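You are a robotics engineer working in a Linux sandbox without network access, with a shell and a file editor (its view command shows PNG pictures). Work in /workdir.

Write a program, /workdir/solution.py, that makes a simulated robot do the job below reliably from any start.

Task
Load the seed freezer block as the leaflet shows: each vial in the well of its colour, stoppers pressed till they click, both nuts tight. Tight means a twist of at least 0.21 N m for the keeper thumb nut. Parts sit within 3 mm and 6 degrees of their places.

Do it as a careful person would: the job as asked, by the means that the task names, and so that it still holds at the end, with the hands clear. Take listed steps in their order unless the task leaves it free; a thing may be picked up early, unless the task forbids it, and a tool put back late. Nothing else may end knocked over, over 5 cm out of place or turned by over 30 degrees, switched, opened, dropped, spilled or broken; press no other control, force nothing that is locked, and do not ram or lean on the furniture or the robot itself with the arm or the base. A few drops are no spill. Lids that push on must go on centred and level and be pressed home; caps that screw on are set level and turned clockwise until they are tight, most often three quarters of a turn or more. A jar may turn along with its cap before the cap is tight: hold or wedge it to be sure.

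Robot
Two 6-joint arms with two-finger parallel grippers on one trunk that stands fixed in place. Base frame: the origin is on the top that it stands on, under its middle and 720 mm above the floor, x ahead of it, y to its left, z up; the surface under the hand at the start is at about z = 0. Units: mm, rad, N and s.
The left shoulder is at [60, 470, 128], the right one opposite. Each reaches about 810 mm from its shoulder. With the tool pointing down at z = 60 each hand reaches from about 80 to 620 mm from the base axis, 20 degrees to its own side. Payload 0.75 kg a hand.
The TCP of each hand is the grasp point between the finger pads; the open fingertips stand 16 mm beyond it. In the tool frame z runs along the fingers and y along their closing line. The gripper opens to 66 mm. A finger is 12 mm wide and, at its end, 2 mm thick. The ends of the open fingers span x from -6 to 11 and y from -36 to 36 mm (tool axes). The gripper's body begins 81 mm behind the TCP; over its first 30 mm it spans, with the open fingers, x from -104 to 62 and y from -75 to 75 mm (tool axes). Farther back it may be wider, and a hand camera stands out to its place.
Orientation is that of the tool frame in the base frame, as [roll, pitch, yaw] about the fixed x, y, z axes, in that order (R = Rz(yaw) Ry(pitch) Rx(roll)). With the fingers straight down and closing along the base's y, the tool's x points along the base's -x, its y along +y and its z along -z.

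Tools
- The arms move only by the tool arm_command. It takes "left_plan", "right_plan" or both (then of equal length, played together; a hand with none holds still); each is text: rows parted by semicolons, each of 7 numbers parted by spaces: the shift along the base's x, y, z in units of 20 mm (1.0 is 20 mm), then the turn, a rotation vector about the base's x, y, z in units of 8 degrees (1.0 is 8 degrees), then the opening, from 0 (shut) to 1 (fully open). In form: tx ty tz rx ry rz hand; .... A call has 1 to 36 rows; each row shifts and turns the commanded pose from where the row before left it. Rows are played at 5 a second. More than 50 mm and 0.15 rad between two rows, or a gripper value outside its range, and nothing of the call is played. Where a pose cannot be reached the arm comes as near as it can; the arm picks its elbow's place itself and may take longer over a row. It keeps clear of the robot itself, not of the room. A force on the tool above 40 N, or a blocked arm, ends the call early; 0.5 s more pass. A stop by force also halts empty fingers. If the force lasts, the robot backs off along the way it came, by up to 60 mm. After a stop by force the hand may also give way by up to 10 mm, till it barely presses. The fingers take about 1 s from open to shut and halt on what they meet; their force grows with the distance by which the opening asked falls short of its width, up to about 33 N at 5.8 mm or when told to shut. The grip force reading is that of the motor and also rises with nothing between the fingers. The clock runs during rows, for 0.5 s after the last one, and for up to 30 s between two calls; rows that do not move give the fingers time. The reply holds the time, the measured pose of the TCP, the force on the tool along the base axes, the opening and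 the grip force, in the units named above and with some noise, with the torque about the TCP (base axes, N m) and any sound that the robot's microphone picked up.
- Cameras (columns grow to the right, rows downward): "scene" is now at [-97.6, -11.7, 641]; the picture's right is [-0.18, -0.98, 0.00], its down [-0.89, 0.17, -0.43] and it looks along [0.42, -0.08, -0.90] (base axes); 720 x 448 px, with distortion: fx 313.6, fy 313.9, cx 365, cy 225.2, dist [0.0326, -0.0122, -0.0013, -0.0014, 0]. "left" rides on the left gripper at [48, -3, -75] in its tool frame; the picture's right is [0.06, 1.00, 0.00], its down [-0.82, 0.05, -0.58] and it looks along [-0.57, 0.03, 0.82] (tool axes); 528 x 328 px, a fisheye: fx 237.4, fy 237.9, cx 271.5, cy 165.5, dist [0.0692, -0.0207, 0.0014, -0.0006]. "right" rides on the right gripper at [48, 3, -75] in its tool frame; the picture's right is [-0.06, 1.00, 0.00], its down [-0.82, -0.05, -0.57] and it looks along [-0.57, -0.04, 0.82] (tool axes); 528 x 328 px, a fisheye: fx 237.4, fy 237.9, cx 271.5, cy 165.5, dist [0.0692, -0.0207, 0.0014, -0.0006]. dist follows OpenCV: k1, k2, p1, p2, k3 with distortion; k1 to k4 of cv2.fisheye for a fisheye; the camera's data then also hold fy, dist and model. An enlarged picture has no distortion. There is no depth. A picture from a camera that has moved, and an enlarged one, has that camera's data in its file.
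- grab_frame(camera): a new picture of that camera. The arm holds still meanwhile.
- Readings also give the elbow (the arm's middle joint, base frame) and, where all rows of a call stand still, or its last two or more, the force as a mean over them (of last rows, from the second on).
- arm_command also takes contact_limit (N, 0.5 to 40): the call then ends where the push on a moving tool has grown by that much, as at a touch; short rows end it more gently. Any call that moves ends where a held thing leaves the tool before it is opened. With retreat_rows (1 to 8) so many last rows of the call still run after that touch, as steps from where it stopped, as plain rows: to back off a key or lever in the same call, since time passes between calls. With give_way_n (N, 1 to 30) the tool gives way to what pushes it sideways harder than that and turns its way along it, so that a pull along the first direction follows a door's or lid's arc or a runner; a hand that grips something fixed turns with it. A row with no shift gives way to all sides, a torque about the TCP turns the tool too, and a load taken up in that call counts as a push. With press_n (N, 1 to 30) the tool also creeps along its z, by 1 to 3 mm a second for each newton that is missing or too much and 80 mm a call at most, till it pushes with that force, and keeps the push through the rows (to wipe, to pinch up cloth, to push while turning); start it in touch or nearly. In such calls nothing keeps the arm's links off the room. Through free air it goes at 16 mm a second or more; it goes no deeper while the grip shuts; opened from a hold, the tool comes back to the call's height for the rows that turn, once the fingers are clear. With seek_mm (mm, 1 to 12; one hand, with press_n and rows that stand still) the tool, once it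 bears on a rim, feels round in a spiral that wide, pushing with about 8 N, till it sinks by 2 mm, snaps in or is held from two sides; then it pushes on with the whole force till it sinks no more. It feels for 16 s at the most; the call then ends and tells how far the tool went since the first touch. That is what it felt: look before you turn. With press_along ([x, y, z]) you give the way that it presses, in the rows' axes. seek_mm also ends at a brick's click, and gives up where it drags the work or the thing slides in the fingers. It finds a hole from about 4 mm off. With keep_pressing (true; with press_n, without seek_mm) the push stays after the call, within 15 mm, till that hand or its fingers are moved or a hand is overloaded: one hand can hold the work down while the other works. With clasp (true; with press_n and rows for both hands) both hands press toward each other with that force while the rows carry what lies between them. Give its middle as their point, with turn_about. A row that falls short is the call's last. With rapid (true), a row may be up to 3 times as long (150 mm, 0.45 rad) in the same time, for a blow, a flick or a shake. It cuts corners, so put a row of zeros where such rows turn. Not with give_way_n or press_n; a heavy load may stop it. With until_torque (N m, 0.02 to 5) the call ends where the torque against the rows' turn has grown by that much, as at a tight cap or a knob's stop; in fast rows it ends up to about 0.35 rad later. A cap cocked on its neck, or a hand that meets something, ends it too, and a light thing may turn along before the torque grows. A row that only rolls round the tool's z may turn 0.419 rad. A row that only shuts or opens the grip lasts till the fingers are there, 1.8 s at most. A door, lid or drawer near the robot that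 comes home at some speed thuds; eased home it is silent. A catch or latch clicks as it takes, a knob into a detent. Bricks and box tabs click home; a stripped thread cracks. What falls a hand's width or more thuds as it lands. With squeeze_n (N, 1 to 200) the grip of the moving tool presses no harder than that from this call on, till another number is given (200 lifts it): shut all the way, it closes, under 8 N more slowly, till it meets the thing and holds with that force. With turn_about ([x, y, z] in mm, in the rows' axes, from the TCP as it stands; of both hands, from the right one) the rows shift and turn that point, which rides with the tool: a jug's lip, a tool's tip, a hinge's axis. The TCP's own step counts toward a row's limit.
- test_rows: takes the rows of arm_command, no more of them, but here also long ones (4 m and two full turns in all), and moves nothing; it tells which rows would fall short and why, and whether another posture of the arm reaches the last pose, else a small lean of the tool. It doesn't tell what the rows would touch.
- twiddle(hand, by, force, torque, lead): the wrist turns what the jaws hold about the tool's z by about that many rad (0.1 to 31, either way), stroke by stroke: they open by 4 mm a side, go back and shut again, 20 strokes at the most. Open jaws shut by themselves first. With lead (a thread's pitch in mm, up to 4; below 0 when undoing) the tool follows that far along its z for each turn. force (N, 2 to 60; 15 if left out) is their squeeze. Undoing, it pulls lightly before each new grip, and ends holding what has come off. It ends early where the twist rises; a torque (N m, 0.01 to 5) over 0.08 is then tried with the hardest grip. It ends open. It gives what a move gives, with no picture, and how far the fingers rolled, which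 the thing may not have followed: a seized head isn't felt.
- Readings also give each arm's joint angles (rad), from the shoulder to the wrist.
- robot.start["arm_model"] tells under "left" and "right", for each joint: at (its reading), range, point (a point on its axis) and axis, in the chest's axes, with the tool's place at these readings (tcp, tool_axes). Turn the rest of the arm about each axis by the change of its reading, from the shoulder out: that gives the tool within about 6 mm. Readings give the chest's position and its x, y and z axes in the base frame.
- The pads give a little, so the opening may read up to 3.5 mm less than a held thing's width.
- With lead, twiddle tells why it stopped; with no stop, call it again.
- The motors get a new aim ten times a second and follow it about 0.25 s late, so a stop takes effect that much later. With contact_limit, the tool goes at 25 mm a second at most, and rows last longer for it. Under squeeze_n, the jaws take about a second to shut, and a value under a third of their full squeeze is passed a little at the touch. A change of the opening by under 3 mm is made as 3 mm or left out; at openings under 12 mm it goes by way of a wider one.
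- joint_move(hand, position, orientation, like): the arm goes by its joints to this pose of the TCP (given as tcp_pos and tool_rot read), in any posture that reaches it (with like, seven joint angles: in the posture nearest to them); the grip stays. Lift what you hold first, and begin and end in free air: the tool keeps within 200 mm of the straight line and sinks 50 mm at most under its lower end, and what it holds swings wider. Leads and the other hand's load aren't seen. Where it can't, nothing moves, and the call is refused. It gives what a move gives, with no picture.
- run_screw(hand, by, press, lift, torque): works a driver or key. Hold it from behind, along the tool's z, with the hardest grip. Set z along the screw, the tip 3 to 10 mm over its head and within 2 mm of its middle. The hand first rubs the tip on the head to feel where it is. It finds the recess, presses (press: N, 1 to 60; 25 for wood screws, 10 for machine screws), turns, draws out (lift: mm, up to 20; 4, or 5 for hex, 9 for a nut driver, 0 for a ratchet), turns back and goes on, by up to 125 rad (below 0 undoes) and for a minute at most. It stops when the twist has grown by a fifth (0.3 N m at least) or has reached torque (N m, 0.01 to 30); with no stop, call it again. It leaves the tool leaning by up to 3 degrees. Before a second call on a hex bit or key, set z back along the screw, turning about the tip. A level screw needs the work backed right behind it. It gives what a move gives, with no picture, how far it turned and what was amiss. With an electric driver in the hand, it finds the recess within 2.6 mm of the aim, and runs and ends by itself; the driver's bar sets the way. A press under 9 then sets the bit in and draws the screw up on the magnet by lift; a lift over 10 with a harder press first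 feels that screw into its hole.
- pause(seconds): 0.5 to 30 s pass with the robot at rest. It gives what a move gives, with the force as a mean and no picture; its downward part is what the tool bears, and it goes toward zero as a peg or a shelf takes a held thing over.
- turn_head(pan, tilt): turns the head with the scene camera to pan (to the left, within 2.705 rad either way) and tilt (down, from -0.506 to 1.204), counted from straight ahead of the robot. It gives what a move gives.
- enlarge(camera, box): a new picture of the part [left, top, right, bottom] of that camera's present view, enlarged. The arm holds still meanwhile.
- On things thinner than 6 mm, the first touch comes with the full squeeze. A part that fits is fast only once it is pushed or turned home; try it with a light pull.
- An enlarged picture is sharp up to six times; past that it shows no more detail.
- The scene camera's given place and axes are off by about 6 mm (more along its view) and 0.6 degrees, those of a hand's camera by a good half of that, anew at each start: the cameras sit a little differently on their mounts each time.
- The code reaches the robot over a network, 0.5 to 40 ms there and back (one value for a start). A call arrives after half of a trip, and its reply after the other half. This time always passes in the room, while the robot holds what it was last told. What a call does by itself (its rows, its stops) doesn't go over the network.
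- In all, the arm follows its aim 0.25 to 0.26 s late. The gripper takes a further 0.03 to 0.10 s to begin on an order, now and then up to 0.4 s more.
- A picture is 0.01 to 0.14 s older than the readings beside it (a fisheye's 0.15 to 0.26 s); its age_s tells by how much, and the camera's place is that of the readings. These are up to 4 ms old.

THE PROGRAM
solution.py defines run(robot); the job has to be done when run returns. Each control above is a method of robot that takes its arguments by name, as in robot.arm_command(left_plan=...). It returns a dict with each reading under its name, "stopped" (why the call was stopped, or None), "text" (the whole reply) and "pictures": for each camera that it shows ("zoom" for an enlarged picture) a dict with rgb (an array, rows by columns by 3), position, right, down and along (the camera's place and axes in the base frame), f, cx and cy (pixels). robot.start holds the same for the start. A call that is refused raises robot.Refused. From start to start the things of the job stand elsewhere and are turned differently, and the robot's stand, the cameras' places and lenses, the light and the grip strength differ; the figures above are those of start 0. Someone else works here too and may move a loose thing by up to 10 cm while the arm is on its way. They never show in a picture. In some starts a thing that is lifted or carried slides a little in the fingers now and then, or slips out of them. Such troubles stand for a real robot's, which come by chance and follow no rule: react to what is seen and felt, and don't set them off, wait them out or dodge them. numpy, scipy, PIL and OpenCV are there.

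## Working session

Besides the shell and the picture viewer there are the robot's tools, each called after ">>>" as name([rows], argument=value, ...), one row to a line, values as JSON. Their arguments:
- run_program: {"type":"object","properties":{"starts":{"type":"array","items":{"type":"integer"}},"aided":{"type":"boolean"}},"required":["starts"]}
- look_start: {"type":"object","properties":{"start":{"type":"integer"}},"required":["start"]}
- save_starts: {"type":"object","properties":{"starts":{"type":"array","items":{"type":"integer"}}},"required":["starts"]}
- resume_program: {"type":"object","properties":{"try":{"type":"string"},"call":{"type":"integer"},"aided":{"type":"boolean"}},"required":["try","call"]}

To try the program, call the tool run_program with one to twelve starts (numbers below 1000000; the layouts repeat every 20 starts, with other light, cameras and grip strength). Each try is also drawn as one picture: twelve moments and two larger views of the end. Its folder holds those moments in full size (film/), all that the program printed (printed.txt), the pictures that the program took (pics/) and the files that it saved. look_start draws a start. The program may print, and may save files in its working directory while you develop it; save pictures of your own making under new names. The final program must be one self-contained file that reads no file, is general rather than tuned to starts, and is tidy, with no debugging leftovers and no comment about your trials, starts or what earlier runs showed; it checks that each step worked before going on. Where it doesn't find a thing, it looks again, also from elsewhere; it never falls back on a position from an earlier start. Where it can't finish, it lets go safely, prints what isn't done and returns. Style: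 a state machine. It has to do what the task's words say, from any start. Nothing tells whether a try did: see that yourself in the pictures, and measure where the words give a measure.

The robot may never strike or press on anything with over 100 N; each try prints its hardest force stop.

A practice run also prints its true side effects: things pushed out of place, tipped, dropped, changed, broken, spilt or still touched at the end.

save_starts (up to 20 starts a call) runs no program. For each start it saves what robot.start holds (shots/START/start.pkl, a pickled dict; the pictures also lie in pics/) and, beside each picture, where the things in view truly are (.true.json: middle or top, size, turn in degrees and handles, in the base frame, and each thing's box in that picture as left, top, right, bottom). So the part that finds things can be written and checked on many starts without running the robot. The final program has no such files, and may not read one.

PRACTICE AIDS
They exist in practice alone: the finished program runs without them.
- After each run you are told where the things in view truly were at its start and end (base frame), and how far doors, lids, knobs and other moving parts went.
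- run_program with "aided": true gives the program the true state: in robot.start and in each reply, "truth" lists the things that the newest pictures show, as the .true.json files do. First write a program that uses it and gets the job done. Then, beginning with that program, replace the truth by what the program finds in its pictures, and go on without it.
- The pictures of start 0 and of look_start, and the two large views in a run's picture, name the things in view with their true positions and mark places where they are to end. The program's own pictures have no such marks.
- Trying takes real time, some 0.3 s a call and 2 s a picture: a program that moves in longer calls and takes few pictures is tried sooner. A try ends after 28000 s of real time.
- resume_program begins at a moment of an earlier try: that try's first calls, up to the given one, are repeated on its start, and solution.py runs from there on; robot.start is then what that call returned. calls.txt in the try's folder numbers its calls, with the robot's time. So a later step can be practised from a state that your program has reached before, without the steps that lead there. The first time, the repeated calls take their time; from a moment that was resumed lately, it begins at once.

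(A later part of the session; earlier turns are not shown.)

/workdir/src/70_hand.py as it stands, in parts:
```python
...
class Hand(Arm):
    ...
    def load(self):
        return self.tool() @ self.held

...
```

>>> run_program(starts=[41,42,43,44,45,49,50,52,53,54,55,56], aided=true)

```text
start 41: the program ran to its end; ended at 1191 s after 746 calls; force stops 0; side effects: none; picture: runs/037_start41/film.png
truly, at the start (base frame, mm): seed freezer block middle [292.0, 41.0, 50.0], turned -79.0 degrees; seed vial middle [66.0, 309.0, 31.0], turned 163.0 degrees; seed vial middle [466.0, 238.0, 31.0], turned 131.0 degrees; seed vial middle [383.0, 329.0, 31.0], turned 84.0 degrees; seed vial middle [433.0, 141.0, 31.0], turned -2.0 degrees; seed vial middle [143.0, 160.0, 31.0], turned -109.0 degrees; seed vial middle [445.0, 187.0, 31.0], turned 68.0 degrees; seed vial middle [264.0, 487.0, 31.0], turned 171.0 degrees; silica gel cartridge middle [429.0, 66.0, 36.0], turned -144.0 degrees; keeper plate middle [431.0, -99.0, 12.0], turned 89.0 degrees; stopper middle [118.0, 72.0, 10.0], turned -9.0 degrees; stopper middle [289.0, -370.0, 10.0], turned 23.0 degrees; stopper middle [23.0, -311.0, 10.0], turned -18.0 degrees; stopper middle [289.0, -204.0, 10.0], turned -128.0 degrees; stopper middle [292.0, -307.0, 10.0], turned -174.0 degrees; stopper middle [129.0, -205.0, 10.0], turned 106.0 degrees
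truly, at the end (base frame, mm): seed freezer block middle [291.0, 41.0, 50.0], turned -79.0 degrees; seed vial middle [254.0, 104.0, 41.0], turned 113.0 degrees; seed vial middle [263.0, 59.0, 41.0], turned 105.0 degrees; seed vial middle [272.0, 13.0, 41.0], turned 42.0 degrees; seed vial middle [282.0, -32.0, 41.0], turned 31.0 degrees; seed vial middle [301.0, 113.0, 41.0], turned -91.0 degrees; seed vial middle [311.0, 68.0, 41.0], turned 48.0 degrees; seed vial middle [319.0, 23.0, 41.0], turned 107.0 degrees; silica gel cartridge middle [328.0, -22.0, 46.0], turned -147.0 degrees; keeper plate middle [291.0, 40.0, 96.0], turned 101.0 degrees; stopper middle [301.0, 113.0, 74.0], turned 17.0 degrees; stopper middle [263.0, 59.0, 74.0], turned 65.0 degrees; stopper middle [282.0, -32.0, 74.0], turned -59.0 degrees; stopper middle [254.0, 104.0, 74.0], turned -123.0 degrees; stopper middle [272.0, 13.0, 74.0], turned -139.0 degrees; stopper middle [319.0, 23.0, 74.0], turned 96.0 degrees
The block is loaded.

start 42: the program ran to its end; ended at 1372 s after 950 calls; force stops 0; side effects: none; picture: runs/037_start42/film.png
truly, at the start (base frame, mm): seed freezer block middle [379.0, 124.0, 50.0], turned 174.0 degrees; seed vial middle [202.0, 287.0, 31.0], turned 97.0 degrees; seed vial middle [379.0, 1.0, 31.0], turned -102.0 degrees; seed vial middle [583.0, 108.0, 31.0], turned -102.0 degrees; seed vial middle [517.0, 451.0, 31.0], turned -82.0 degrees; seed vial middle [469.0, 243.0, 31.0], turned -81.0 degrees; seed vial middle [629.0, 314.0, 31.0], turned -49.0 degrees; seed vial middle [557.0, 293.0, 31.0], turned -78.0 degrees; silica gel cartridge middle [556.0, 397.0, 36.0], turned 8.0 degrees; keeper plate middle [485.0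, -216.0, 12.0], turned 74.0 degrees; stopper middle [462.0, -29.0, 10.0], turned -164.0 degrees; stopper middle [225.0, 13.0, 10.0], turned -127.0 degrees; stopper middle [143.0, 66.0, 10.0], turned -156.0 degrees; stopper middle [368.0, -138.0, 10.0], turned 166.0 degrees; stopper middle [235.0, -102.0, 10.0], turned 72.0 degrees; stopper middle [309.0, -155.0, 10.0], turned 146.0 degrees
truly, at the end (base frame, mm): seed freezer block middle [379.0, 127.0, 50.0], turned 175.0 degrees; seed vial middle [450.0, 145.0, 41.0], turned 83.0 degrees; seed vial middle [405.0, 149.0, 41.0], turned -93.0 degrees; seed vial middle [359.0, 153.0, 41.0], turned -100.0 degrees; seed vial middle [312.0, 158.0, 41.0], turned -125.0 degrees; seed vial middle [445.0, 98.0, 41.0], turned -81.0 degrees; seed vial middle [400.0, 101.0, 41.0], turned -94.0 degrees; seed vial middle [354.0, 106.0, 41.0], turned -76.0 degrees; silica gel cartridge middle [308.0, 110.0, 46.0], turned -21.0 degrees; keeper plate middle [378.0, 128.0, 96.0], turned 175.0 degrees; stopper middle [400.0, 101.0, 74.0], turned -155.0 degrees; stopper middle [445.0, 98.0, 74.0], turned -125.0 degrees; stopper middle [354.0, 106.0, 74.0], turned -132.0 degrees; stopper middle [312.0, 158.0, 74.0], turned 41.0 degrees; stopper middle [450.0, 145.0, 74.0], turned 103.0 degrees; stopper middle [405.0, 149.0, 74.0], turned -178.0 degrees
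The block is loaded.

start 43: the program ran to its end; ended at 1198 s after 754 calls; force stops 0; side effects: none; picture: runs/037_start43/film.png
truly, at the start (base frame, mm): seed freezer block middle [352.0, -22.0, 50.0], turned -90.0 degrees; seed vial middle [467.0, 6.0, 31.0], turned -60.0 degrees; seed vial middle [215.0, 108.0, 31.0], turned 15.0 degrees; seed vial middle [452.0, 54.0, 31.0], turned 159.0 degrees; seed vial middle [480.0, 313.0, 31.0], turned -131.0 degrees; seed vial middle [533.0, 92.0, 31.0], turned -122.0 degrees; seed vial middle [342.0, 412.0, 31.0], turned -45.0 degrees; seed vial middle [463.0, 103.0, 31.0], turned -162.0 degrees; silica gel cartridge middle [401.0, 142.0, 36.0], turned -140.0 degrees; keeper plate middle [453.0, -438.0, 12.0], turned -153.0 degrees; stopper middle [97.0, -317.0, 10.0], turned 45.0 degrees; stopper middle [154.0, -210.0, 10.0], turned 169.0 degrees; stopper middle [477.0, -104.0, 10.0], turned -88.0 degrees; stopper middle [325.0, -311.0, 10.0], turned -85.0 degrees; stopper middle [203.0, -328.0, 10.0], turned -179.0 degrees; stopper middle [250.0, -131.0, 10.0], turned -111.0 degrees
truly, at the end (base frame, mm): seed freezer block middle [352.0, -22.0, 50.0], turned -90.0 degrees; seed vial middle [328.0, 47.0, 41.0], turned -68.0 degrees; seed vial middle [328.0, 0.0, 41.0], turned 32.0 degrees; seed vial middle [328.0, -45.0, 41.0], turned 146.0 degrees; seed vial middle [328.0, -92.0, 41.0], turned -175.0 degrees; seed vial middle [376.0, 47.0, 41.0], turned 168.0 degrees; seed vial middle [376.0, 1.0, 41.0], turned -81.0 degrees; seed vial middle [376.0, -45.0, 41.0], turned -176.0 degrees; silica gel cartridge middle [376.0, -92.0, 46.0], turned -161.0 degrees; keeper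 plate middle [351.0, -23.0, 96.0], turned -90.0 degrees; stopper middle [328.0, -45.0, 74.0], turned 22.0 degrees; stopper middle [328.0, 47.0, 74.0], turned 161.0 degrees; stopper middle [376.0, 47.0, 74.0], turned -96.0 degrees; stopper middle [376.0, -45.0, 74.0], turned -61.0 degrees; stopper middle [328.0, 0.0, 74.0], turned 180.0 degrees; stopper middle [328.0, -92.0, 74.0], turned -117.0 degrees
While fitting the blue vial's stopper: the stopper isn't where it was
The block is loaded.

start 44: the program ran to its end; ended at 1464 s after 936 calls; force stops 0; side effects: none; picture: runs/037_start44/film.png
truly, at the start (base frame, mm): seed freezer block middle [375.0, 76.0, 50.0], turned 172.0 degrees; seed vial middle [276.0, 424.0, 31.0], turned 120.0 degrees; seed vial middle [157.0, 88.0, 31.0], turned -83.0 degrees; seed vial middle [167.0, 245.0, 31.0], turned -173.0 degrees; seed vial middle [559.0, 122.0, 31.0], turned 15.0 degrees; seed vial middle [568.0, 223.0, 31.0], turned -105.0 degrees; seed vial middle [209.0, 82.0, 31.0], turned 33.0 degrees; seed vial middle [489.0, 253.0, 31.0], turned 0.0 degrees; silica gel cartridge middle [573.0, 282.0, 36.0], turned -164.0 degrees; keeper plate middle [559.0, -351.0, 12.0], turned 163.0 degrees; stopper middle [311.0, -285.0, 10.0], turned -115.0 degrees; stopper middle [230.0, -134.0, 10.0], turned -29.0 degrees; stopper middle [223.0, -77.0, 10.0], turned 143.0 degrees; stopper middle [329.0, -192.0, 10.0], turned 109.0 degrees; stopper middle [551.0, -86.0, 10.0], turned 38.0 degrees; stopper middle [455.0, -95.0, 10.0], turned 35.0 degrees
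truly, at the end (base frame, mm): seed freezer block middle [375.0, 78.0, 50.0], turned 172.0 degrees; seed vial middle [447.0, 93.0, 41.0], turned 50.0 degrees; seed vial middle [401.0, 98.0, 41.0], turned -54.0 degrees; seed vial middle [356.0, 105.0, 41.0], turned -157.0 degrees; seed vial middle [310.0, 111.0, 41.0], turned -40.0 degrees; seed vial middle [440.0, 44.0, 41.0], turned -137.0 degrees; seed vial middle [394.0, 51.0, 41.0], turned 47.0 degrees; seed vial middle [349.0, 57.0, 41.0], turned -32.0 degrees; silica gel cartridge middle [303.0, 63.0, 46.0], turned 50.0 degrees; keeper plate middle [374.0, 79.0, 96.0], turned -8.0 degrees; stopper middle [310.0, 111.0, 74.0], turned 49.0 degrees; stopper middle [401.0, 98.0, 74.0], turned 0.0 degrees; stopper middle [394.0, 51.0, 74.0], turned 166.0 degrees; stopper middle [447.0, 93.0, 74.0], turned -89.0 degrees; stopper middle [356.0, 105.0, 74.0], turned 61.0 degrees; stopper middle [440.0, 44.0, 74.0], turned 40.0 degrees
The block is loaded.

start 45: the program ran to its end; ended at 1288 s after 826 calls; force stops 0; side effects: none; picture: runs/037_start45/film.png
truly, at the start (base frame, mm): seed freezer block middle [381.0, -54.0, 50.0], turned -92.0 degrees; seed vial middle [515.0, 339.0, 31.0], turned 88.0 degrees; seed vial middle [448.0, 225.0, 31.0], turned -46.0 degrees; seed vial middle [281.0, -65.0, 31.0], turned 121.0 degrees; seed vial middle [247.0, 19.0, 31.0], turned -123.0 degrees; seed vial middle [564.0, 128.0, 31.0], turned -171.0 degrees; seed vial middle [568.0, -10.0, 31.0], turned -26.0 degrees; seed vial middle [167.0, 261.0, 31.0], turned 55.0 degrees; silica gel cartridge middle [518.0, 39.0, 36.0], turned -23.0 degrees; keeper plate middle [500.0, -442.0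, 12.0], turned -109.0 degrees; stopper middle [225.0, -33.0, 10.0], turned -38.0 degrees; stopper middle [326.0, -224.0, 10.0], turned -69.0 degrees; stopper middle [79.0, -125.0, 10.0], turned 68.0 degrees; stopper middle [502.0, -8.0, 10.0], turned 98.0 degrees; stopper middle [245.0, -203.0, 10.0], turned 103.0 degrees; stopper middle [340.0, -271.0, 10.0], turned 172.0 degrees
truly, at the end (base frame, mm): seed freezer block middle [380.0, -54.0, 50.0], turned -91.0 degrees; seed vial middle [358.0, 15.0, 41.0], turned 107.0 degrees; seed vial middle [357.0, -31.0, 41.0], turned -68.0 degrees; seed vial middle [356.0, -76.0, 41.0], turned 104.0 degrees; seed vial middle [355.0, -123.0, 41.0], turned -42.0 degrees; seed vial middle [406.0, 14.0, 41.0], turned 163.0 degrees; seed vial middle [405.0, -32.0, 41.0], turned -10.0 degrees; seed vial middle [403.0, -78.0, 41.0], turned 30.0 degrees; silica gel cartridge middle [402.0, -124.0, 47.0], turned 87.0 degrees; keeper plate middle [381.0, -54.0, 96.0], turned -91.0 degrees; stopper middle [405.0, -32.0, 74.0], turned -54.0 degrees; stopper middle [403.0, -78.0, 74.0], turned -71.0 degrees; stopper middle [356.0, -76.0, 74.0], turned 36.0 degrees; stopper middle [355.0, -123.0, 74.0], turned 53.0 degrees; stopper middle [358.0, 15.0, 74.0], turned 108.0 degrees; stopper middle [357.0, -31.0, 74.0], turned -169.0 degrees
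The block is loaded.

start 49: the program ran to its end; ended at 1242 s after 801 calls; force stops 0; side effects: none; picture: runs/037_start49/film.png
truly, at the start (base frame, mm): seed freezer block middle [370.0, 89.0, 50.0], turned -81.0 degrees; seed vial middle [274.0, 285.0, 31.0], turned -155.0 degrees; seed vial middle [128.0, 275.0, 31.0], turned -124.0 degrees; seed vial middle [509.0, 492.0, 31.0], turned 139.0 degrees; seed vial middle [580.0, 357.0, 31.0], turned 108.0 degrees; seed vial middle [162.0, 105.0, 31.0], turned -98.0 degrees; seed vial middle [519.0, 80.0, 31.0], turned 35.0 degrees; seed vial middle [350.0, 513.0, 31.0], turned -155.0 degrees; silica gel cartridge middle [442.0, 404.0, 36.0], turned -82.0 degrees; keeper plate middle [489.0, -256.0, 12.0], turned -47.0 degrees; stopper middle [518.0, -16.0, 10.0], turned -89.0 degrees; stopper middle [193.0, -163.0, 10.0], turned 22.0 degrees; stopper middle [307.0, -92.0, 10.0], turned -42.0 degrees; stopper middle [253.0, 34.0, 10.0], turned -46.0 degrees; stopper middle [242.0, 156.0, 10.0], turned 144.0 degrees; stopper middle [538.0, -79.0, 10.0], turned -109.0 degrees
truly, at the end (base frame, mm): seed freezer block middle [367.0, 88.0, 50.0], turned -82.0 degrees; seed vial middle [334.0, 153.0, 41.0], turned -70.0 degrees; seed vial middle [340.0, 108.0, 41.0], turned -78.0 degrees; seed vial middle [347.0, 62.0, 41.0], turned 94.0 degrees; seed vial middle [353.0, 16.0, 41.0], turned 55.0 degrees; seed vial middle [382.0, 160.0, 41.0], turned -80.0 degrees; seed vial middle [388.0, 115.0, 41.0], turned -26.0 degrees; seed vial middle [394.0, 68.0, 41.0], turned 147.0 degrees; silica gel cartridge middle [400.0, 23.0, 46.0], turned -111.0 degrees; keeper plate middle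 [368.0, 87.0, 96.0], turned -82.0 degrees; stopper middle [353.0, 16.0, 74.0], turned -89.0 degrees; stopper middle [347.0, 62.0, 74.0], turned 157.0 degrees; stopper middle [334.0, 153.0, 74.0], turned -28.0 degrees; stopper middle [382.0, 160.0, 74.0], turned -24.0 degrees; stopper middle [388.0, 115.0, 74.0], turned 159.0 degrees; stopper middle [340.0, 108.0, 74.0], turned -93.0 degrees
While fitting the blue vial's stopper: the stopper isn't where it was
The block is loaded.

start 50: the program ran to its end; ended at 806 s after 624 calls; force stops 0; side effects: none; picture: runs/037_start50/film.png
truly, at the start (base frame, mm): seed freezer block middle [407.0, -38.0, 50.0], turned 92.0 degrees; seed vial middle [91.0, 269.0, 31.0], turned 168.0 degrees; seed vial middle [57.0, 147.0, 31.0], turned 114.0 degrees; seed vial middle [402.0, 135.0, 31.0], turned -46.0 degrees; seed vial middle [201.0, -96.0, 31.0], turned -33.0 degrees; seed vial middle [414.0, 273.0, 31.0], turned 60.0 degrees; seed vial middle [139.0, 63.0, 31.0], turned 17.0 degrees; seed vial middle [107.0, 12.0, 31.0], turned 147.0 degrees; silica gel cartridge middle [127.0, 114.0, 36.0], turned 46.0 degrees; keeper plate middle [437.0, -450.0, 12.0], turned 97.0 degrees; stopper middle [44.0, -346.0, 10.0], turned 4.0 degrees; stopper middle [283.0, -171.0, 10.0], turned 82.0 degrees; stopper middle [126.0, -196.0, 10.0], turned 82.0 degrees; stopper middle [28.0, -123.0, 10.0], turned -13.0 degrees; stopper middle [333.0, -356.0, 10.0], turned -59.0 degrees; stopper middle [171.0, -189.0, 10.0], turned -11.0 degrees
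truly, at the end (base frame, mm): seed freezer block middle [407.0, -38.0, 50.0], turned 92.0 degrees; seed vial middle [434.0, -105.0, 41.0], turned 132.0 degrees; seed vial middle [433.0, -59.0, 41.0], turned 147.0 degrees; seed vial middle [431.0, -14.0, 41.0], turned -30.0 degrees; seed vial middle [429.0, 32.0, 41.0], turned 13.0 degrees; seed vial middle [385.0, -108.0, 41.0], turned 176.0 degrees; seed vial middle [385.0, -61.0, 41.0], turned -3.0 degrees; seed vial middle [383.0, -16.0, 41.0], turned 13.0 degrees; silica gel cartridge middle [381.0, 31.0, 46.0], turned 39.0 degrees; keeper plate middle [437.0, -450.0, 12.0], turned 97.0 degrees; stopper middle [44.0, -346.0, 10.0], turned 4.0 degrees; stopper middle [385.0, -108.0, 74.0], turned 74.0 degrees; stopper middle [433.0, -59.0, 74.0], turned 56.0 degrees; stopper middle [431.0, -14.0, 74.0], turned -63.0 degrees; stopper middle [434.0, -105.0, 74.0], turned -34.0 degrees; stopper middle [383.0, -16.0, 74.0], turned 6.0 degrees
While fitting the purple vial's stopper: the stopper isn't where it was
While fitting the green vial's stopper: the right arm has fallen short
While fitting the green vial's stopper: the right arm has fallen short
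While fitting the green vial's stopper: the right arm was stopped by a force
While fitting the green vial's stopper: the right arm has fallen short
While fitting the green vial's stopper: the right arm was stopped by a force
While fitting the green vial's stopper: the right arm has fallen short
While fitting the green vial's stopper: the right arm has fallen short
While fitting the green vial's stopper: the right arm has fallen short
While fitting the green vial's stopper: the right arm has fallen short
While fitting the green vial's stopper: the right arm has fallen short
Not done: the green vial's stopper, the keeper plate, the first nut, the second nut

start 52: the program ran to its end; ended at 809 s after 727 calls; force stops 9, the hardest at 60 N; side effects: none; picture: runs/037_start52/film.png
truly, at the start (base frame, mm): seed freezer block middle [378.0, -23.0, 50.0], turned -96.0 degrees; seed vial middle [459.0, 322.0, 31.0], turned -106.0 degrees; seed vial middle [463.0, 167.0, 31.0], turned 41.0 degrees; seed vial middle [478.0, -124.0, 31.0], turned 83.0 degrees; seed vial middle [169.0, 92.0, 31.0], turned -142.0 degrees; seed vial middle [253.0, -127.0, 31.0], turned -77.0 degrees; seed vial middle [457.0, 224.0, 31.0], turned 146.0 degrees; seed vial middle [253.0, 141.0, 31.0], turned -70.0 degrees; silica gel cartridge middle [384.0, 412.0, 36.0], turned -82.0 degrees; keeper plate middle [521.0, -302.0, 12.0], turned -92.0 degrees; stopper middle [216.0, -376.0, 10.0], turned -9.0 degrees; stopper middle [429.0, -223.0, 10.0], turned 106.0 degrees; stopper middle [146.0, -27.0, 10.0], turned 158.0 degrees; stopper middle [302.0, -301.0, 10.0], turned -102.0 degrees; stopper middle [508.0, -78.0, 10.0], turned 141.0 degrees; stopper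 middle [185.0, -131.0, 10.0], turned -84.0 degrees
truly, at the end (base frame, mm): seed freezer block middle [378.0, -23.0, 50.0], turned -96.0 degrees; seed vial middle [362.0, 48.0, 41.0], turned -60.0 degrees; seed vial middle [357.0, 3.0, 41.0], turned -25.0 degrees; seed vial middle [352.0, -43.0, 41.0], turned 85.0 degrees; seed vial middle [347.0, -89.0, 41.0], turned -80.0 degrees; seed vial middle [409.0, 43.0, 41.0], turned -92.0 degrees; seed vial middle [404.0, -2.0, 41.0], turned -54.0 degrees; seed vial middle [399.0, -48.0, 41.0], turned -86.0 degrees; silica gel cartridge middle [395.0, -94.0, 46.0], turned 2.0 degrees; keeper plate middle [521.0, -302.0, 12.0], turned -92.0 degrees; stopper middle [216.0, -376.0, 10.0], turned -9.0 degrees; stopper middle [429.0, -223.0, 10.0], turned 106.0 degrees; stopper middle [146.0, -27.0, 10.0], turned 158.0 degrees; stopper middle [302.0, -301.0, 10.0], turned -102.0 degrees; stopper middle [508.0, -78.0, 10.0], turned 141.0 degrees; stopper middle [185.0, -131.0, 10.0], turned -84.0 degrees
While fitting the purple vial's stopper: the stopper doesn't go in
While fitting the purple vial's stopper: the stopper doesn't go in
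While fitting the purple vial's stopper: the left arm was stopped by a force
While fitting the purple vial's stopper: the left arm was stopped by a force
While fitting the purple vial's stopper: the left arm was stopped by a force
While fitting the purple vial's stopper: the left arm was stopped by a force
While fitting the purple vial's stopper: the left arm was stopped by a force
While fitting the purple vial's stopper: the left arm was stopped by a force
While fitting the purple vial's stopper: the left arm was stopped by a force
While fitting the purple vial's stopper: the left arm was stopped by a force
Not done: the purple vial's stopper, the orange vial's stopper, the pink vial's stopper, the red vial's stopper, the blue vial's stopper, the yellow vial's stopper, the green vial's stopper, the keeper plate, the first nut, the second nut

start 53: the program ran to its end; ended at 1274 s after 816 calls; force stops 0; side effects: none; picture: runs/037_start53/film.png
truly, at the start (base frame, mm): seed freezer block middle [312.0, 41.0, 50.0], turned -86.0 degrees; seed vial middle [419.0, 248.0, 31.0], turned 99.0 degrees; seed vial middle [419.0, 97.0, 31.0], turned 37.0 degrees; seed vial middle [320.0, 422.0, 31.0], turned 40.0 degrees; seed vial middle [272.0, 468.0, 31.0], turned 20.0 degrees; seed vial middle [215.0, -205.0, 31.0], turned -83.0 degrees; seed vial middle [501.0, 14.0, 31.0], turned 9.0 degrees; seed vial middle [80.0, 58.0, 31.0], turned 139.0 degrees; silica gel cartridge middle [505.0, 317.0, 36.0], turned 173.0 degrees; keeper plate middle [453.0, -334.0, 12.0], turned 21.0 degrees; stopper middle [294.0, -159.0, 10.0], turned 146.0 degrees; stopper middle [196.0, 101.0, 10.0], turned 112.0 degrees; stopper middle [362.0, -127.0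, 10.0], turned 116.0 degrees; stopper middle [145.0, 79.0, 10.0], turned 98.0 degrees; stopper middle [462.0, -143.0, 10.0], turned -81.0 degrees; stopper middle [478.0, -68.0, 10.0], turned 141.0 degrees
truly, at the end (base frame, mm): seed freezer block middle [311.0, 41.0, 50.0], turned -86.0 degrees; seed vial middle [282.0, 109.0, 41.0], turned -10.0 degrees; seed vial middle [285.0, 62.0, 41.0], turned 71.0 degrees; seed vial middle [289.0, 17.0, 41.0], turned -2.0 degrees; seed vial middle [292.0, -29.0, 41.0], turned -37.0 degrees; seed vial middle [330.0, 112.0, 41.0], turned 56.0 degrees; seed vial middle [333.0, 65.0, 41.0], turned 95.0 degrees; seed vial middle [337.0, 20.0, 41.0], turned 175.0 degrees; silica gel cartridge middle [340.0, -27.0, 47.0], turned 126.0 degrees; keeper plate middle [311.0, 40.0, 96.0], turned 94.0 degrees; stopper middle [285.0, 62.0, 74.0], turned 157.0 degrees; stopper middle [330.0, 112.0, 74.0], turned 131.0 degrees; stopper middle [282.0, 109.0, 74.0], turned 134.0 degrees; stopper middle [289.0, 17.0, 74.0], turned -55.0 degrees; stopper middle [337.0, 20.0, 74.0], turned 161.0 degrees; stopper middle [292.0, -29.0, 74.0], turned 55.0 degrees
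The block is loaded.

start 54: the program ran to its end; ended at 1347 s after 910 calls; force stops 0; side effects: none; picture: runs/037_start54/film.png
truly, at the start (base frame, mm): seed freezer block middle [344.0, 10.0, 50.0], turned -13.0 degrees; seed vial middle [263.0, 152.0, 31.0], turned 139.0 degrees; seed vial middle [113.0, 125.0, 31.0], turned 144.0 degrees; seed vial middle [143.0, 351.0, 31.0], turned -86.0 degrees; seed vial middle [464.0, 304.0, 31.0], turned -54.0 degrees; seed vial middle [176.0, 140.0, 31.0], turned 103.0 degrees; seed vial middle [330.0, 136.0, 31.0], turned -131.0 degrees; seed vial middle [411.0, 382.0, 31.0], turned 18.0 degrees; silica gel cartridge middle [434.0, 132.0, 36.0], turned 70.0 degrees; keeper plate middle [505.0, -231.0, 12.0], turned 82.0 degrees; stopper middle [135.0, -163.0, 10.0], turned -94.0 degrees; stopper middle [272.0, -223.0, 10.0], turned 16.0 degrees; stopper middle [367.0, -257.0, 10.0], turned -134.0 degrees; stopper middle [333.0, -156.0, 10.0], turned 107.0 degrees; stopper middle [159.0, -287.0, 10.0], turned -119.0 degrees; stopper middle [245.0, -318.0, 10.0], turned 115.0 degrees
truly, at the end (base frame, mm): seed freezer block middle [344.0, 9.0, 50.0], turned -14.0 degrees; seed vial middle [272.0, 2.0, 41.0], turned 111.0 degrees; seed vial middle [317.0, -8.0, 41.0], turned -171.0 degrees; seed vial middle [361.0, -19.0, 41.0], turned 43.0 degrees; seed vial middle [405.0, -31.0, 41.0], turned -37.0 degrees; seed vial middle [283.0, 48.0, 41.0], turned 156.0 degrees; seed vial middle [328.0, 39.0, 41.0], turned -138.0 degrees; seed vial middle [373.0, 27.0, 41.0], turned -26.0 degrees; silica gel cartridge middle [417.0, 16.0, 46.0], turned 64.0 degrees; keeper plate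 middle [344.0, 10.0, 96.0], turned -14.0 degrees; stopper middle [272.0, 2.0, 74.0], turned -109.0 degrees; stopper middle [405.0, -31.0, 74.0], turned -5.0 degrees; stopper middle [373.0, 27.0, 74.0], turned -96.0 degrees; stopper middle [328.0, 39.0, 74.0], turned 129.0 degrees; stopper middle [361.0, -19.0, 74.0], turned -125.0 degrees; stopper middle [317.0, -8.0, 74.0], turned 138.0 degrees
The block is loaded.

start 55: the program ran to its end; ended at 1571 s after 1055 calls; force stops 0; side effects: none; picture: runs/037_start55/film.png
truly, at the start (base frame, mm): seed freezer block middle [375.0, -22.0, 50.0], turned 0.0 degrees; seed vial middle [424.0, 324.0, 31.0], turned 131.0 degrees; seed vial middle [388.0, 142.0, 31.0], turned -123.0 degrees; seed vial middle [477.0, 113.0, 31.0], turned 7.0 degrees; seed vial middle [472.0, 328.0, 31.0], turned -166.0 degrees; seed vial middle [480.0, 68.0, 31.0], turned 1.0 degrees; seed vial middle [309.0, 433.0, 31.0], turned -100.0 degrees; seed vial middle [156.0, 40.0, 31.0], turned 43.0 degrees; silica gel cartridge middle [371.0, 81.0, 36.0], turned 92.0 degrees; keeper plate middle [496.0, -288.0, 12.0], turned 5.0 degrees; stopper middle [123.0, -63.0, 10.0], turned 31.0 degrees; stopper middle [118.0, -113.0, 10.0], turned 174.0 degrees; stopper middle [337.0, -180.0, 10.0], turned 134.0 degrees; stopper middle [305.0, -370.0, 10.0], turned 72.0 degrees; stopper middle [337.0, 129.0, 10.0], turned 61.0 degrees; stopper middle [463.0, -181.0, 10.0], turned 33.0 degrees
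truly, at the end (base frame, mm): seed freezer block middle [374.0, -13.0, 50.0], turned 5.0 degrees; seed vial middle [308.0, -43.0, 41.0], turned 90.0 degrees; seed vial middle [353.0, -39.0, 41.0], turned -164.0 degrees; seed vial middle [399.0, -35.0, 41.0], turned -32.0 degrees; seed vial middle [445.0, -31.0, 41.0], turned 86.0 degrees; seed vial middle [303.0, 5.0, 41.0], turned -25.0 degrees; seed vial middle [350.0, 9.0, 41.0], turned -96.0 degrees; seed vial middle [395.0, 13.0, 41.0], turned -13.0 degrees; silica gel cartridge middle [441.0, 16.0, 46.0], turned 121.0 degrees; keeper plate middle [373.0, -13.0, 96.0], turned 4.0 degrees; stopper middle [445.0, -31.0, 74.0], turned -3.0 degrees; stopper middle [308.0, -43.0, 74.0], turned 164.0 degrees; stopper middle [350.0, 9.0, 74.0], turned 137.0 degrees; stopper middle [399.0, -35.0, 74.0], turned 86.0 degrees; stopper middle [303.0, 5.0, 74.0], turned 59.0 degrees; stopper middle [395.0, 13.0, 74.0], turned 44.0 degrees
While fitting the second nut: the fingers don't get round the nut
The block is loaded.

start 56: the program ran to its end; ended at 1233 s after 755 calls; force stops 0; side effects: none; picture: runs/037_start56/film.png
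truly, at the start (base frame, mm): seed freezer block middle [164.0, 9.0, 50.0], turned -91.0 degrees; seed vial middle [342.0, -103.0, 31.0], turned 54.0 degrees; seed vial middle [469.0, 279.0, 31.0], turned -75.0 degrees; seed vial middle [445.0, 343.0, 31.0], turned -32.0 degrees; seed vial middle [437.0, 171.0, 31.0], turned 89.0 degrees; seed vial middle [391.0, 167.0, 31.0], turned 142.0 degrees; seed vial middle [460.0, 122.0, 31.0], turned 129.0 degrees; seed vial middle [393.0, 261.0, 31.0], turned -16.0 degrees; silica gel cartridge middle [437.0, 410.0, 36.0], turned -65.0 degrees; keeper plate middle [455.0, -320.0, 12.0], turned -90.0 degrees; stopper middle [190.0, -359.0, 10.0], turned 163.0 degrees; stopper middle [296.0, -228.0, 10.0], turned 168.0 degrees; stopper middle [303.0, -273.0, 10.0], turned -180.0 degrees; stopper middle [353.0, -234.0, 10.0], turned 104.0 degrees; stopper middle [243.0, -363.0, 10.0], turned -74.0 degrees; stopper middle [297.0, -402.0, 10.0], turned -93.0 degrees
truly, at the end (base frame, mm): seed freezer block middle [164.0, 8.0, 50.0], turned -91.0 degrees; seed vial middle [141.0, 77.0, 41.0], turned 45.0 degrees; seed vial middle [141.0, 32.0, 41.0], turned -37.0 degrees; seed vial middle [140.0, -14.0, 41.0], turned -85.0 degrees; seed vial middle [139.0, -60.0, 41.0], turned 58.0 degrees; seed vial middle [189.0, 77.0, 41.0], turned 111.0 degrees; seed vial middle [189.0, 31.0, 41.0], turned 98.0 degrees; seed vial middle [188.0, -14.0, 41.0], turned -55.0 degrees; silica gel cartridge middle [187.0, -61.0, 46.0], turned -134.0 degrees; keeper plate middle [165.0, 8.0, 96.0], turned -91.0 degrees; stopper middle [140.0, -14.0, 74.0], turned -159.0 degrees; stopper middle [189.0, 31.0, 74.0], turned -163.0 degrees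; stopper middle [188.0, -14.0, 74.0], turned -142.0 degrees; stopper middle [189.0, 77.0, 74.0], turned 141.0 degrees; stopper middle [141.0, 77.0, 74.0], turned -22.0 degrees; stopper middle [141.0, 32.0, 74.0], turned -27.0 degrees
The block is loaded.
```

```bash
cd /workdir && cat tmp/t8_all.txt | head -120
```

```text
== 0 calib [8, 8]
  the first nut                left 4.8 tilt 0.42 take c0.2 e0.91 cl20 put c0.0 e1.64 cl15 [540.  74.] RELAY [150. -12.] 
  stroke right tilt 0.00 len 5.5
  stroke left tilt 0.00 len 5.6
  3s
== 1 calib [8, 8]
  stroke left tilt 0.00 len 5.6
  stroke right tilt 0.00 len 5.5
  3s
== 2 calib [8, 8]
  the keeper plate             right 3.1 tilt 0.00 take c0.0 e1.16 cl31 put c0.0 e1.29 cl31 [ 485. -216.] RELAY [174. -12.] 
  stroke left tilt 0.30 len 2.4
  stroke left tilt 0.00 len 5.6
  4s
== 3 calib [8, 8]
  stroke left tilt 0.00 len 5.6
  stroke right tilt 0.00 len 5.5
  4s
== 4 calib [8, 8]
  the red vial's stopper       left 17.8 tilt 0.62 take c13.8 e1.31 cl-3 put c0.8 e1.52 cl4 [604. 253.]  
  the keeper plate             left 12.1 tilt 0.52 take c6.4 e0.64 cl0 put c0.5 e1.70 cl14 [548.  52.] RELAY [150. -12.] 
  the keeper plate             right 6.0 tilt 0.42 take c0.3 e1.47 cl31 put c1.1 e0.78 cl20 [ 558. -352.] RELAY [102. 156.] 
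  stroke left tilt 0.42 len 1.8
  stroke left tilt 0.00 len 5.6
  8s
== 5 calib [8, 8]
  stroke left tilt 0.00 len 5.5
  the second nut               left 3.2 tilt 0.00 take c0.0 e1.96 cl23 put c0.0 e1.13 cl31 [370. 382.] RELAY [198. -12.] 
  stroke right tilt 0.00 len 5.6
  6s
== 6 calib [8, 8]
  stroke left tilt 0.00 len 5.5
  the second nut               left 3.2 tilt 0.00 take c0.0 e2.13 cl15 put c0.0 e1.13 cl31 [310. 352.] RELAY [198. -12.] 
  stroke right tilt 0.00 len 5.6
  6s
== 7 calib [8, 8]
  the cartridge                left 4.1 tilt 0.00 take c0.0 e2.13 cl29 put c0.0 e1.21 cl31 [177. 239.] RELAY [198.  12.] 
  stroke left tilt 0.00 len 5.5
  the second nut               left 3.9 tilt 0.00 take c0.0 e1.64 cl31 put c0.0 e1.26 cl31 [454. 402.] RELAY [198.  12.] 
  stroke right tilt 0.00 len 5.5
  5s
== 8 calib [8, 8]
  stroke right tilt 0.00 len 5.5
  stroke left tilt 0.00 len 5.5
  3s
== 9 calib [8, 8]
  stroke left tilt 0.00 len 5.6
  stroke right tilt 0.30 len 2.5
  4s
== 30 calib [8, 8]
  the red vial                 left 3.2 tilt 0.00 take c0.0 e2.33 cl31 put c0.0 e1.09 cl31 [ 91. 269.] RELAY [198. -12.] 
  stroke right tilt 0.00 len 5.5
  stroke left tilt 0.00 len 5.5
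  4s
== 31 calib [8, 8]
  stroke left tilt 0.00 len 5.5
  stroke right tilt 0.00 len 5.5
  6s
== 32 calib [8, 8]
  stroke left tilt 0.00 len 5.5
  the second nut               left 4.1 tilt 0.30 take c0.1 e1.01 cl16 put c0.0 e1.47 cl31 [535. 151.] RELAY [198. -12.] 
  stroke right tilt 0.00 len 5.6
  5s
== 33 calib [8, 8]
  stroke left tilt 0.00 len 5.5
  stroke right tilt 0.00 len 5.6
  4s
== 34 calib [8, 8]
  stroke left tilt 0.00 len 5.5
  stroke right tilt 0.42 len 1.7
  3s
== 35 calib [8, 8]
  the green vial               left 4.6 tilt 0.00 take c0.0 e1.45 cl31 put c0.0 e1.28 cl31 [470. 329.] RELAY [150.  12.] 
  stroke right tilt 0.00 len 5.5
  stroke right tilt 0.62 len 1.7
  5s
== 36 calib [8, 8]
  stroke left tilt 0.00 len 5.5
  stroke right tilt 0.00 len 5.6
  3s
== 37 calib [8, 8]
  stroke left tilt 0.00 len 5.6
  stroke right tilt 0.00 len 5.6
  7s
== 38 calib [8, 8]
  stroke left tilt 0.00 len 5.5
  the second nut               left 4.4 tilt -0.15 take c0.6 e2.49 cl5 put c0.1 e0.98 cl17 [198. 460.] RELAY [270. -12.] 
  stroke right tilt 0.00 len 5.6
  6s
== 39 calib [8, 8]
  stroke left tilt 0.00 len 5.5
  stroke left tilt 0.00 len 5.6
  5s
```

```bash
cd /workdir && grep -n "green vial's stopper" runs/037_start50/dbg.txt | head -5; awk '/== choose the green vial.s stopper/{f=1} f' runs/037_start50/dbg.txt | head -60 | cut -c1-260
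```

```text
370:[483] == choose the green vial's stopper t=631 cpu 36 real 743
372:[483] == approach the green vial's stopper t=631 cpu 37 real 744
374:[486] == grasp the green vial's stopper t=638 cpu 37 real 748
376:[487] == recover the green vial's stopper t=640 cpu 37 real 749
378:[500] == choose the green vial's stopper t=648 cpu 39 real 761
[483] == choose the green vial's stopper t=631 cpu 36 real 743
[483]   plan right 7.8 tilt -0.42 [  47.49 -344.67    9.5 ] 
[483] == approach the green vial's stopper t=631 cpu 37 real 744
[486]   scan 4 -> 4  
[486] == grasp the green vial's stopper t=638 cpu 37 real 748
[487] TROUBLE the right arm has fallen short
[487] == recover the green vial's stopper t=640 cpu 37 real 749
[500]   scan 4 -> 4  
[500] == choose the green vial's stopper t=648 cpu 39 real 761
[500]   plan right 13.2 tilt -0.30 [  47.51 -344.57    9.51] SPOT [150. -12.]
[500] == approach the green vial's stopper t=648 cpu 40 real 763
[502]   scan 4 -> 4  
[502] == grasp the green vial's stopper t=656 cpu 40 real 767
[503] TROUBLE the right arm has fallen short
[503] == recover the green vial's stopper t=658 cpu 40 real 768
[516]   scan 4 -> 4  
[516] == choose the green vial's stopper t=666 cpu 42 real 780
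[516]   plan right 17.1 tilt -0.62 [  47.48 -344.59    9.5 ] 
[516] == approach the green vial's stopper t=666 cpu 43 real 782
[518]   scan 4 -> 4  
[518] == grasp the green vial's stopper t=675 cpu 44 real 786
[520]   find stopper off [ 0.75 -1.72 -0.04 -0.  ] at [  48.23 -346.3    -0.03] 0.90 124 truth [  44. -346.   10.] 0 
[521] STOPPED arm_command stopped in row 1 (right hand): the arm was blocked (arm near the robot's body); the commanded pose is now the measured one
[521] TROUBLE the right arm was stopped by a force
[521] == recover the green vial's stopper t=678 cpu 44 real 789
[534]   scan 4 -> 4  
[534] == choose the green vial's stopper t=687 cpu 46 real 801
[534]   plan right 21.1 tilt -0.30 [  47.46 -344.65    9.51] SPOT [150. -12.]
[534] == approach the green vial's stopper t=687 cpu 47 real 802
[536]   scan 4 -> 4  
[536] == grasp the green vial's stopper t=696 cpu 47 real 807
[537] TROUBLE the right arm has fallen short
[537] == recover the green vial's stopper t=697 cpu 47 real 808
[550]   scan 4 -> 4  
[550] == choose the green vial's stopper t=705 cpu 49 real 820
[550]   plan right 25.1 tilt -0.62 [  47.47 -344.67    9.51] 
[550] == approach the green vial's stopper t=705 cpu 51 real 822
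[552]   scan 4 -> 4  
[552] == grasp the green vial's stopper t=715 cpu 51 real 828
[553] STOPPED arm_command stopped in row 6 (right hand): the arm was blocked (arm near the robot's body); the commanded pose is now the measured one
[553] TROUBLE the right arm was stopped by a force
[553] == recover the green vial's stopper t=717 cpu 51 real 829
[554] TROUBLE the right arm has fallen short
[554] == recover the green vial's stopper t=717 cpu 51 real 829
[567]   scan 4 -> 4  
[567] == choose the green vial's stopper t=726 cpu 53 real 841
[567]   plan right 29.0 tilt -0.30 [  47.53 -344.66    9.5 ] SPOT [150. -12.]
[567] == approach the green vial's stopper t=726 cpu 55 real 843
[569]   scan 4 -> 4  
[569] == grasp the green vial's stopper t=735 cpu 55 real 848
[570] TROUBLE the right arm has fallen short
[570] == recover the green vial's stopper t=737 cpu 55 real 849
[583]   scan 4 -> 4  
[583] == choose the green vial's stopper t=745 cpu 57 real 862
[583]   plan right 32.9 tilt -0.62 [  47.5  -344.63    9.51] 
[583] == approach the green vial's stopper t=745 cpu 58 real 863
[585]   scan 4 -> 4  
[585] == grasp the green vial's stopper t=755 cpu 59 real 868
[586] TROUBLE the right arm has fallen short
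[586] == recover the green vial's stopper t=756 cpu 59 real 869
```

```bash
cd /workdir && python3 - <<'E'
import pickle,numpy as np
np.set_printoptions(precision=2,suppress=True,linewidth=200)
L=pickle.load(open('runs/037_start50/calls.pkl','rb'))
for n,name,k,r in L:
    if n in (484,485,486,487,488,503,519,521,537,553,554,570,586,587) :
        print(n,name,{a:(v if not isinstance(v,str) else '%d rows'%len(v.split(';'))) for a,v in k.items()})
        print('    ',r['text'][:700].replace('\n',' | '))
E
```

```text
484 arm_command {'right_plan': '5 rows'}
     t: 633.1 | left_tcp_pos: [276.5, 462.1, 233.1] | left_tool_rot: [-3.07, -0.024, -3.106] | left_wrist_force: [-0.3, 0.6, 0.9] | left_torque: [0.02, -0.01, 0.03] | left_grip_width: 35.4 | left_grip_force: 0.1 | left_joint angles: [-0.028, -0.457, 0.0, 1.998, 0.072, 1.625, 0.009] | left_elbow: [-19.0, 467.9, 424.1] | right_tcp_pos: [431.3, -21.6, 145.2] | right_tool_rot: [3.131, 0.29, -2.309] | right_wrist_force: [-1.8, -3.1, -8.9] | right_torque: [0.37, -0.16, 0.01] | right_grip_width: 37.2 | right_grip_force: 0.0 | right_joint angles: [0.88, 0.632, 0.0, 0.934, -0.003, 1.286, 0.045] | right_elbow: [204.1, -296.2, 335.2] | right joints allow a turn about the tool's z of: [2.967, -2.967] | chest position: [-0.0, 0.2, 128.2] | chest 
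485 arm_command {'right_plan': '23 rows'}
     t: 638.3 | left_tcp_pos: [276.5, 462.1, 233.1] | left_tool_rot: [-3.07, -0.024, -3.106] | left_wrist_force: [-0.4, 0.3, -0.4] | left_torque: [0.0, -0.03, 0.0] | left_grip_width: 35.4 | left_grip_force: 0.0 | left_joint angles: [-0.028, -0.457, 0.0, 1.998, 0.072, 1.625, 0.009] | left_elbow: [-19.0, 467.9, 424.1] | right_tcp_pos: [42.8, -342.7, 151.4] | right_tool_rot: [3.101, -0.434, -1.424] | right_wrist_force: [0.3, 12.0, 1.6] | right_torque: [0.41, 0.08, -0.01] | right_grip_width: 66.0 | right_grip_force: 0.1 | right_joint angles: [1.672, -0.436, 0.0, 2.321, 0.021, 1.693, -0.038] | right_elbow: [66.9, -542.0, 424.9] | right joints allow a turn about the tool's z of: [2.967, -2.967] | chest position: [-0.0, 0.2, 128.2] | chest 
486 enlarge {'camera': '1 rows', 'box': [143, 0, 429, 268]}
     1.39 times; it has an f, cx and cy of its own
487 arm_command {'right_plan': '7 rows'}
     t: 639.5 | left_tcp_pos: [276.5, 462.1, 233.1] | left_tool_rot: [-3.07, -0.024, -3.106] | left_wrist_force: [-0.8, 0.6, -0.9] | left_torque: [-0.03, 0.01, -0.03] | left_grip_width: 35.4 | left_grip_force: 0.1 | left_joint angles: [-0.028, -0.457, 0.0, 1.998, 0.072, 1.625, 0.009] | left_elbow: [-19.0, 467.9, 424.1] | right_tcp_pos: [43.0, -346.0, 99.9] | right_tool_rot: [3.103, -0.445, -1.428] | right_wrist_force: [-0.2, 1.5, 7.2] | right_torque: [-0.33, -0.06, -0.01] | right_grip_width: 37.0 | right_grip_force: 0.1 | right_joint angles: [1.674, -0.354, 0.0, 2.449, 0.021, 1.494, -0.038] | right_elbow: [64.9, -518.1, 430.0] | right hand out of reach, approached as far as the arm can: row 3 (row 3: the arm would meet the robot'
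488 arm_command {'right_plan': '6 rows'}
     t: 641.3 | left_tcp_pos: [276.5, 462.1, 233.1] | left_tool_rot: [-3.07, -0.024, -3.106] | left_wrist_force: [1.4, -0.1, 0.3] | left_torque: [0.04, 0.01, 0.03] | left_grip_width: 35.4 | left_grip_force: 0.1 | left_joint angles: [-0.028, -0.457, 0.0, 1.998, 0.072, 1.625, 0.009] | left_elbow: [-19.0, 467.9, 424.1] | right_tcp_pos: [42.5, -346.3, 146.0] | right_tool_rot: [3.098, -0.447, -1.414] | right_wrist_force: [1.3, 0.1, -8.9] | right_torque: [0.39, -0.01, 0.08] | right_grip_width: 37.0 | right_grip_force: 0.1 | right_joint angles: [1.676, -0.431, 0.0, 2.34, 0.021, 1.682, -0.045] | right_elbow: [68.2, -541.0, 424.9] | right joints allow a turn about the tool's z of: [2.967, -2.967] | chest position: [-0.0, 0.2, 128.2] | chest a
503 arm_command {'right_plan': '7 rows'}
     t: 658.0 | left_tcp_pos: [276.5, 462.1, 233.1] | left_tool_rot: [-3.07, -0.024, -3.106] | left_wrist_force: [0.2, 0.0, -0.8] | left_torque: [0.02, -0.02, 0.0] | left_grip_width: 35.4 | left_grip_force: 0.0 | left_joint angles: [-0.028, -0.457, 0.0, 1.998, 0.072, 1.625, 0.009] | left_elbow: [-19.0, 467.9, 424.1] | right_tcp_pos: [45.5, -346.0, 79.0] | right_tool_rot: [3.108, -0.321, -1.435] | right_wrist_force: [-0.5, 2.6, 7.0] | right_torque: [-0.35, -0.03, 0.04] | right_grip_width: 37.0 | right_grip_force: 0.0 | right_joint angles: [1.66, -0.415, 0.0, 2.541, 0.017, 1.339, -0.051] | right_elbow: [65.9, -537.0, 426.8] | right hand out of reach, approached as far as the arm can: row 5 (row 5: the arm would meet the robot's bod
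519 arm_command {'right_plan': '6 rows'}
     t: 677.2 | left_tcp_pos: [276.5, 462.1, 233.1] | left_tool_rot: [-3.07, -0.024, -3.106] | left_wrist_force: [0.5, -0.1, 0.0] | left_torque: [0.01, 0.02, -0.04] | left_grip_width: 35.4 | left_grip_force: 0.1 | left_joint angles: [-0.028, -0.457, 0.0, 1.998, 0.072, 1.625, 0.009] | left_elbow: [-19.0, 467.9, 424.1] | right_tcp_pos: [41.3, -343.0, 52.6] | right_tool_rot: [3.103, -0.641, -1.428] | right_wrist_force: [0.6, 3.5, 5.9] | right_torque: [-0.37, -0.02, 0.0] | right_grip_width: 37.0 | right_grip_force: 0.1 | right_joint angles: [1.682, -0.058, 0.0, 2.443, 0.021, 1.398, -0.03] | right_elbow: [54.9, -428.0, 431.0] | right joints allow a turn about the tool's z of: [0.349, 0.0] | chest position: [-0.0, 0.2, 128.2] | chest axes:
521 arm_command {'right_plan': '5 rows'}
     t: 677.9 | left_tcp_pos: [276.5, 462.1, 233.1] | left_tool_rot: [-3.07, -0.024, -3.106] | left_wrist_force: [-0.4, 0.0, 0.3] | left_torque: [0.01, -0.01, -0.04] | left_grip_width: 35.4 | left_grip_force: 0.0 | left_joint angles: [-0.028, -0.457, 0.0, 1.998, 0.072, 1.625, 0.009] | left_elbow: [-19.0, 467.9, 424.1] | right_tcp_pos: [41.3, -343.1, 52.5] | right_tool_rot: [3.101, -0.642, -1.428] | right_wrist_force: [1.1, 2.9, 0.6] | right_torque: [-0.22, 0.0, 0.0] | right_grip_width: 37.0 | right_grip_force: 0.0 | right_joint angles: [1.682, -0.058, 0.0, 2.443, 0.021, 1.398, -0.03] | right_elbow: [54.9, -428.0, 431.0] | right hand out of reach, approached as far as the arm can: row 1 (row 1: the arm would meet the robot's body;
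537 arm_command {'right_plan': '7 rows'}
     t: 697.2 | left_tcp_pos: [276.5, 462.1, 233.1] | left_tool_rot: [-3.07, -0.024, -3.106] | left_wrist_force: [-0.3, 0.1, 0.2] | left_torque: [0.0, 0.0, 0.0] | left_grip_width: 35.4 | left_grip_force: 0.2 | left_joint angles: [-0.028, -0.457, 0.0, 1.998, 0.072, 1.625, 0.009] | left_elbow: [-19.0, 467.9, 424.1] | right_tcp_pos: [44.9, -346.4, 100.5] | right_tool_rot: [3.107, -0.321, -1.431] | right_wrist_force: [-2.6, 0.6, 6.3] | right_torque: [-0.31, 0.05, -0.03] | right_grip_width: 37.0 | right_grip_force: 0.0 | right_joint angles: [1.662, -0.463, 0.0, 2.494, 0.019, 1.433, -0.051] | right_elbow: [67.0, -550.1, 423.1] | right hand out of reach, approached as far as the arm can: row 3 (row 3: the arm would meet the robot's body
553 arm_command {'right_plan': '7 rows'}
     t: 716.7 | left_tcp_pos: [276.5, 462.1, 233.1] | left_tool_rot: [-3.07, -0.024, -3.106] | left_wrist_force: [0.6, -0.9, 1.1] | left_torque: [-0.01, 0.02, 0.02] | left_grip_width: 35.4 | left_grip_force: 0.1 | left_joint angles: [-0.028, -0.457, 0.0, 1.998, 0.072, 1.625, 0.009] | left_elbow: [-19.0, 467.9, 424.1] | right_tcp_pos: [41.6, -346.3, 85.2] | right_tool_rot: [3.095, -0.66, -1.418] | right_wrist_force: [0.2, -1.2, -10.3] | right_torque: [0.36, 0.07, -0.05] | right_grip_width: 37.0 | right_grip_force: 0.0 | right_joint angles: [1.684, -0.145, 0.0, 2.403, 0.023, 1.543, -0.033] | right_elbow: [57.9, -454.1, 433.2] | right hand out of reach, approached as far as the arm can: row 6 (row 6: the arm would meet the robot's b
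554 arm_command {'right_plan': '7 rows'}
     t: 717.4 | left_tcp_pos: [276.5, 462.1, 233.1] | left_tool_rot: [-3.07, -0.024, -3.106] | left_wrist_force: [-0.7, -0.9, -0.2] | left_torque: [0.01, 0.02, 0.01] | left_grip_width: 35.4 | left_grip_force: 0.0 | left_joint angles: [-0.028, -0.457, 0.0, 1.998, 0.072, 1.625, 0.009] | left_elbow: [-19.0, 467.9, 424.1] | right_tcp_pos: [41.6, -346.6, 86.8] | right_tool_rot: [3.095, -0.658, -1.418] | right_wrist_force: [1.5, -0.8, -9.9] | right_torque: [0.41, 0.04, 0.03] | right_grip_width: 37.0 | right_grip_force: 0.0 | right_joint angles: [1.684, -0.15, 0.0, 2.402, 0.023, 1.55, -0.033] | right_elbow: [58.0, -456.0, 434.0] | right hand out of reach, approached as far as the arm can: row 1 (row 1: the arm would meet the robot's bod
570 arm_command {'right_plan': '7 rows'}
     t: 736.8 | left_tcp_pos: [276.5, 462.1, 233.1] | left_tool_rot: [-3.07, -0.024, -3.106] | left_wrist_force: [0.2, 0.3, -0.5] | left_torque: [0.0, 0.01, 0.01] | left_grip_width: 35.4 | left_grip_force: 0.1 | left_joint angles: [-0.028, -0.457, 0.0, 1.998, 0.072, 1.625, 0.009] | left_elbow: [-19.0, 467.9, 424.1] | right_tcp_pos: [43.9, -346.3, 88.1] | right_tool_rot: [3.109, -0.325, -1.429] | right_wrist_force: [-1.3, 1.5, 7.6] | right_torque: [-0.35, -0.07, 0.0] | right_grip_width: 37.0 | right_grip_force: 0.0 | right_joint angles: [1.669, -0.435, 0.0, 2.52, 0.019, 1.381, -0.045] | right_elbow: [67.0, -542.1, 425.0] | right hand out of reach, approached as far as the arm can: row 4 (row 4: the arm would meet the robot's body;
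586 arm_command {'right_plan': '6 rows'}
     t: 756.0 | left_tcp_pos: [276.5, 462.1, 233.1] | left_tool_rot: [-3.07, -0.024, -3.106] | left_wrist_force: [-1.1, 0.5, 0.4] | left_torque: [0.02, 0.01, -0.02] | left_grip_width: 35.4 | left_grip_force: 0.0 | left_joint angles: [-0.028, -0.457, 0.0, 1.998, 0.072, 1.625, 0.009] | left_elbow: [-19.0, 467.9, 424.1] | right_tcp_pos: [42.2, -343.6, 96.3] | right_tool_rot: [3.1, -0.644, -1.428] | right_wrist_force: [-0.6, 2.0, 7.8] | right_torque: [-0.35, -0.05, -0.02] | right_grip_width: 37.0 | right_grip_force: 0.1 | right_joint angles: [1.677, -0.176, 0.0, 2.382, 0.021, 1.581, -0.03] | right_elbow: [59.1, -464.1, 434.1] | right hand out of reach, approached as far as the arm can: row 3 (row 3: the arm would meet the robot's bod
587 arm_command {'right_plan': '6 rows'}
     t: 757.8 | left_tcp_pos: [276.5, 462.1, 233.1] | left_tool_rot: [-3.07, -0.024, -3.106] | left_wrist_force: [-0.7, -1.1, -0.7] | left_torque: [0.0, 0.0, -0.02] | left_grip_width: 35.4 | left_grip_force: 0.2 | left_joint angles: [-0.028, -0.457, 0.0, 1.998, 0.072, 1.625, 0.009] | left_elbow: [-19.0, 467.9, 424.1] | right_tcp_pos: [43.1, -343.6, 145.7] | right_tool_rot: [3.095, -0.644, -1.423] | right_wrist_force: [-0.8, -1.2, -9.6] | right_torque: [0.41, 0.01, -0.04] | right_grip_width: 37.0 | right_grip_force: 0.2 | right_joint angles: [1.672, -0.274, 0.0, 2.285, 0.019, 1.778, -0.033] | right_elbow: [62.0, -494.1, 433.0] | right joints allow a turn about the tool's z of: [2.967, -2.967] | chest position: [-0.0, 0.2, 128.2] | che
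```

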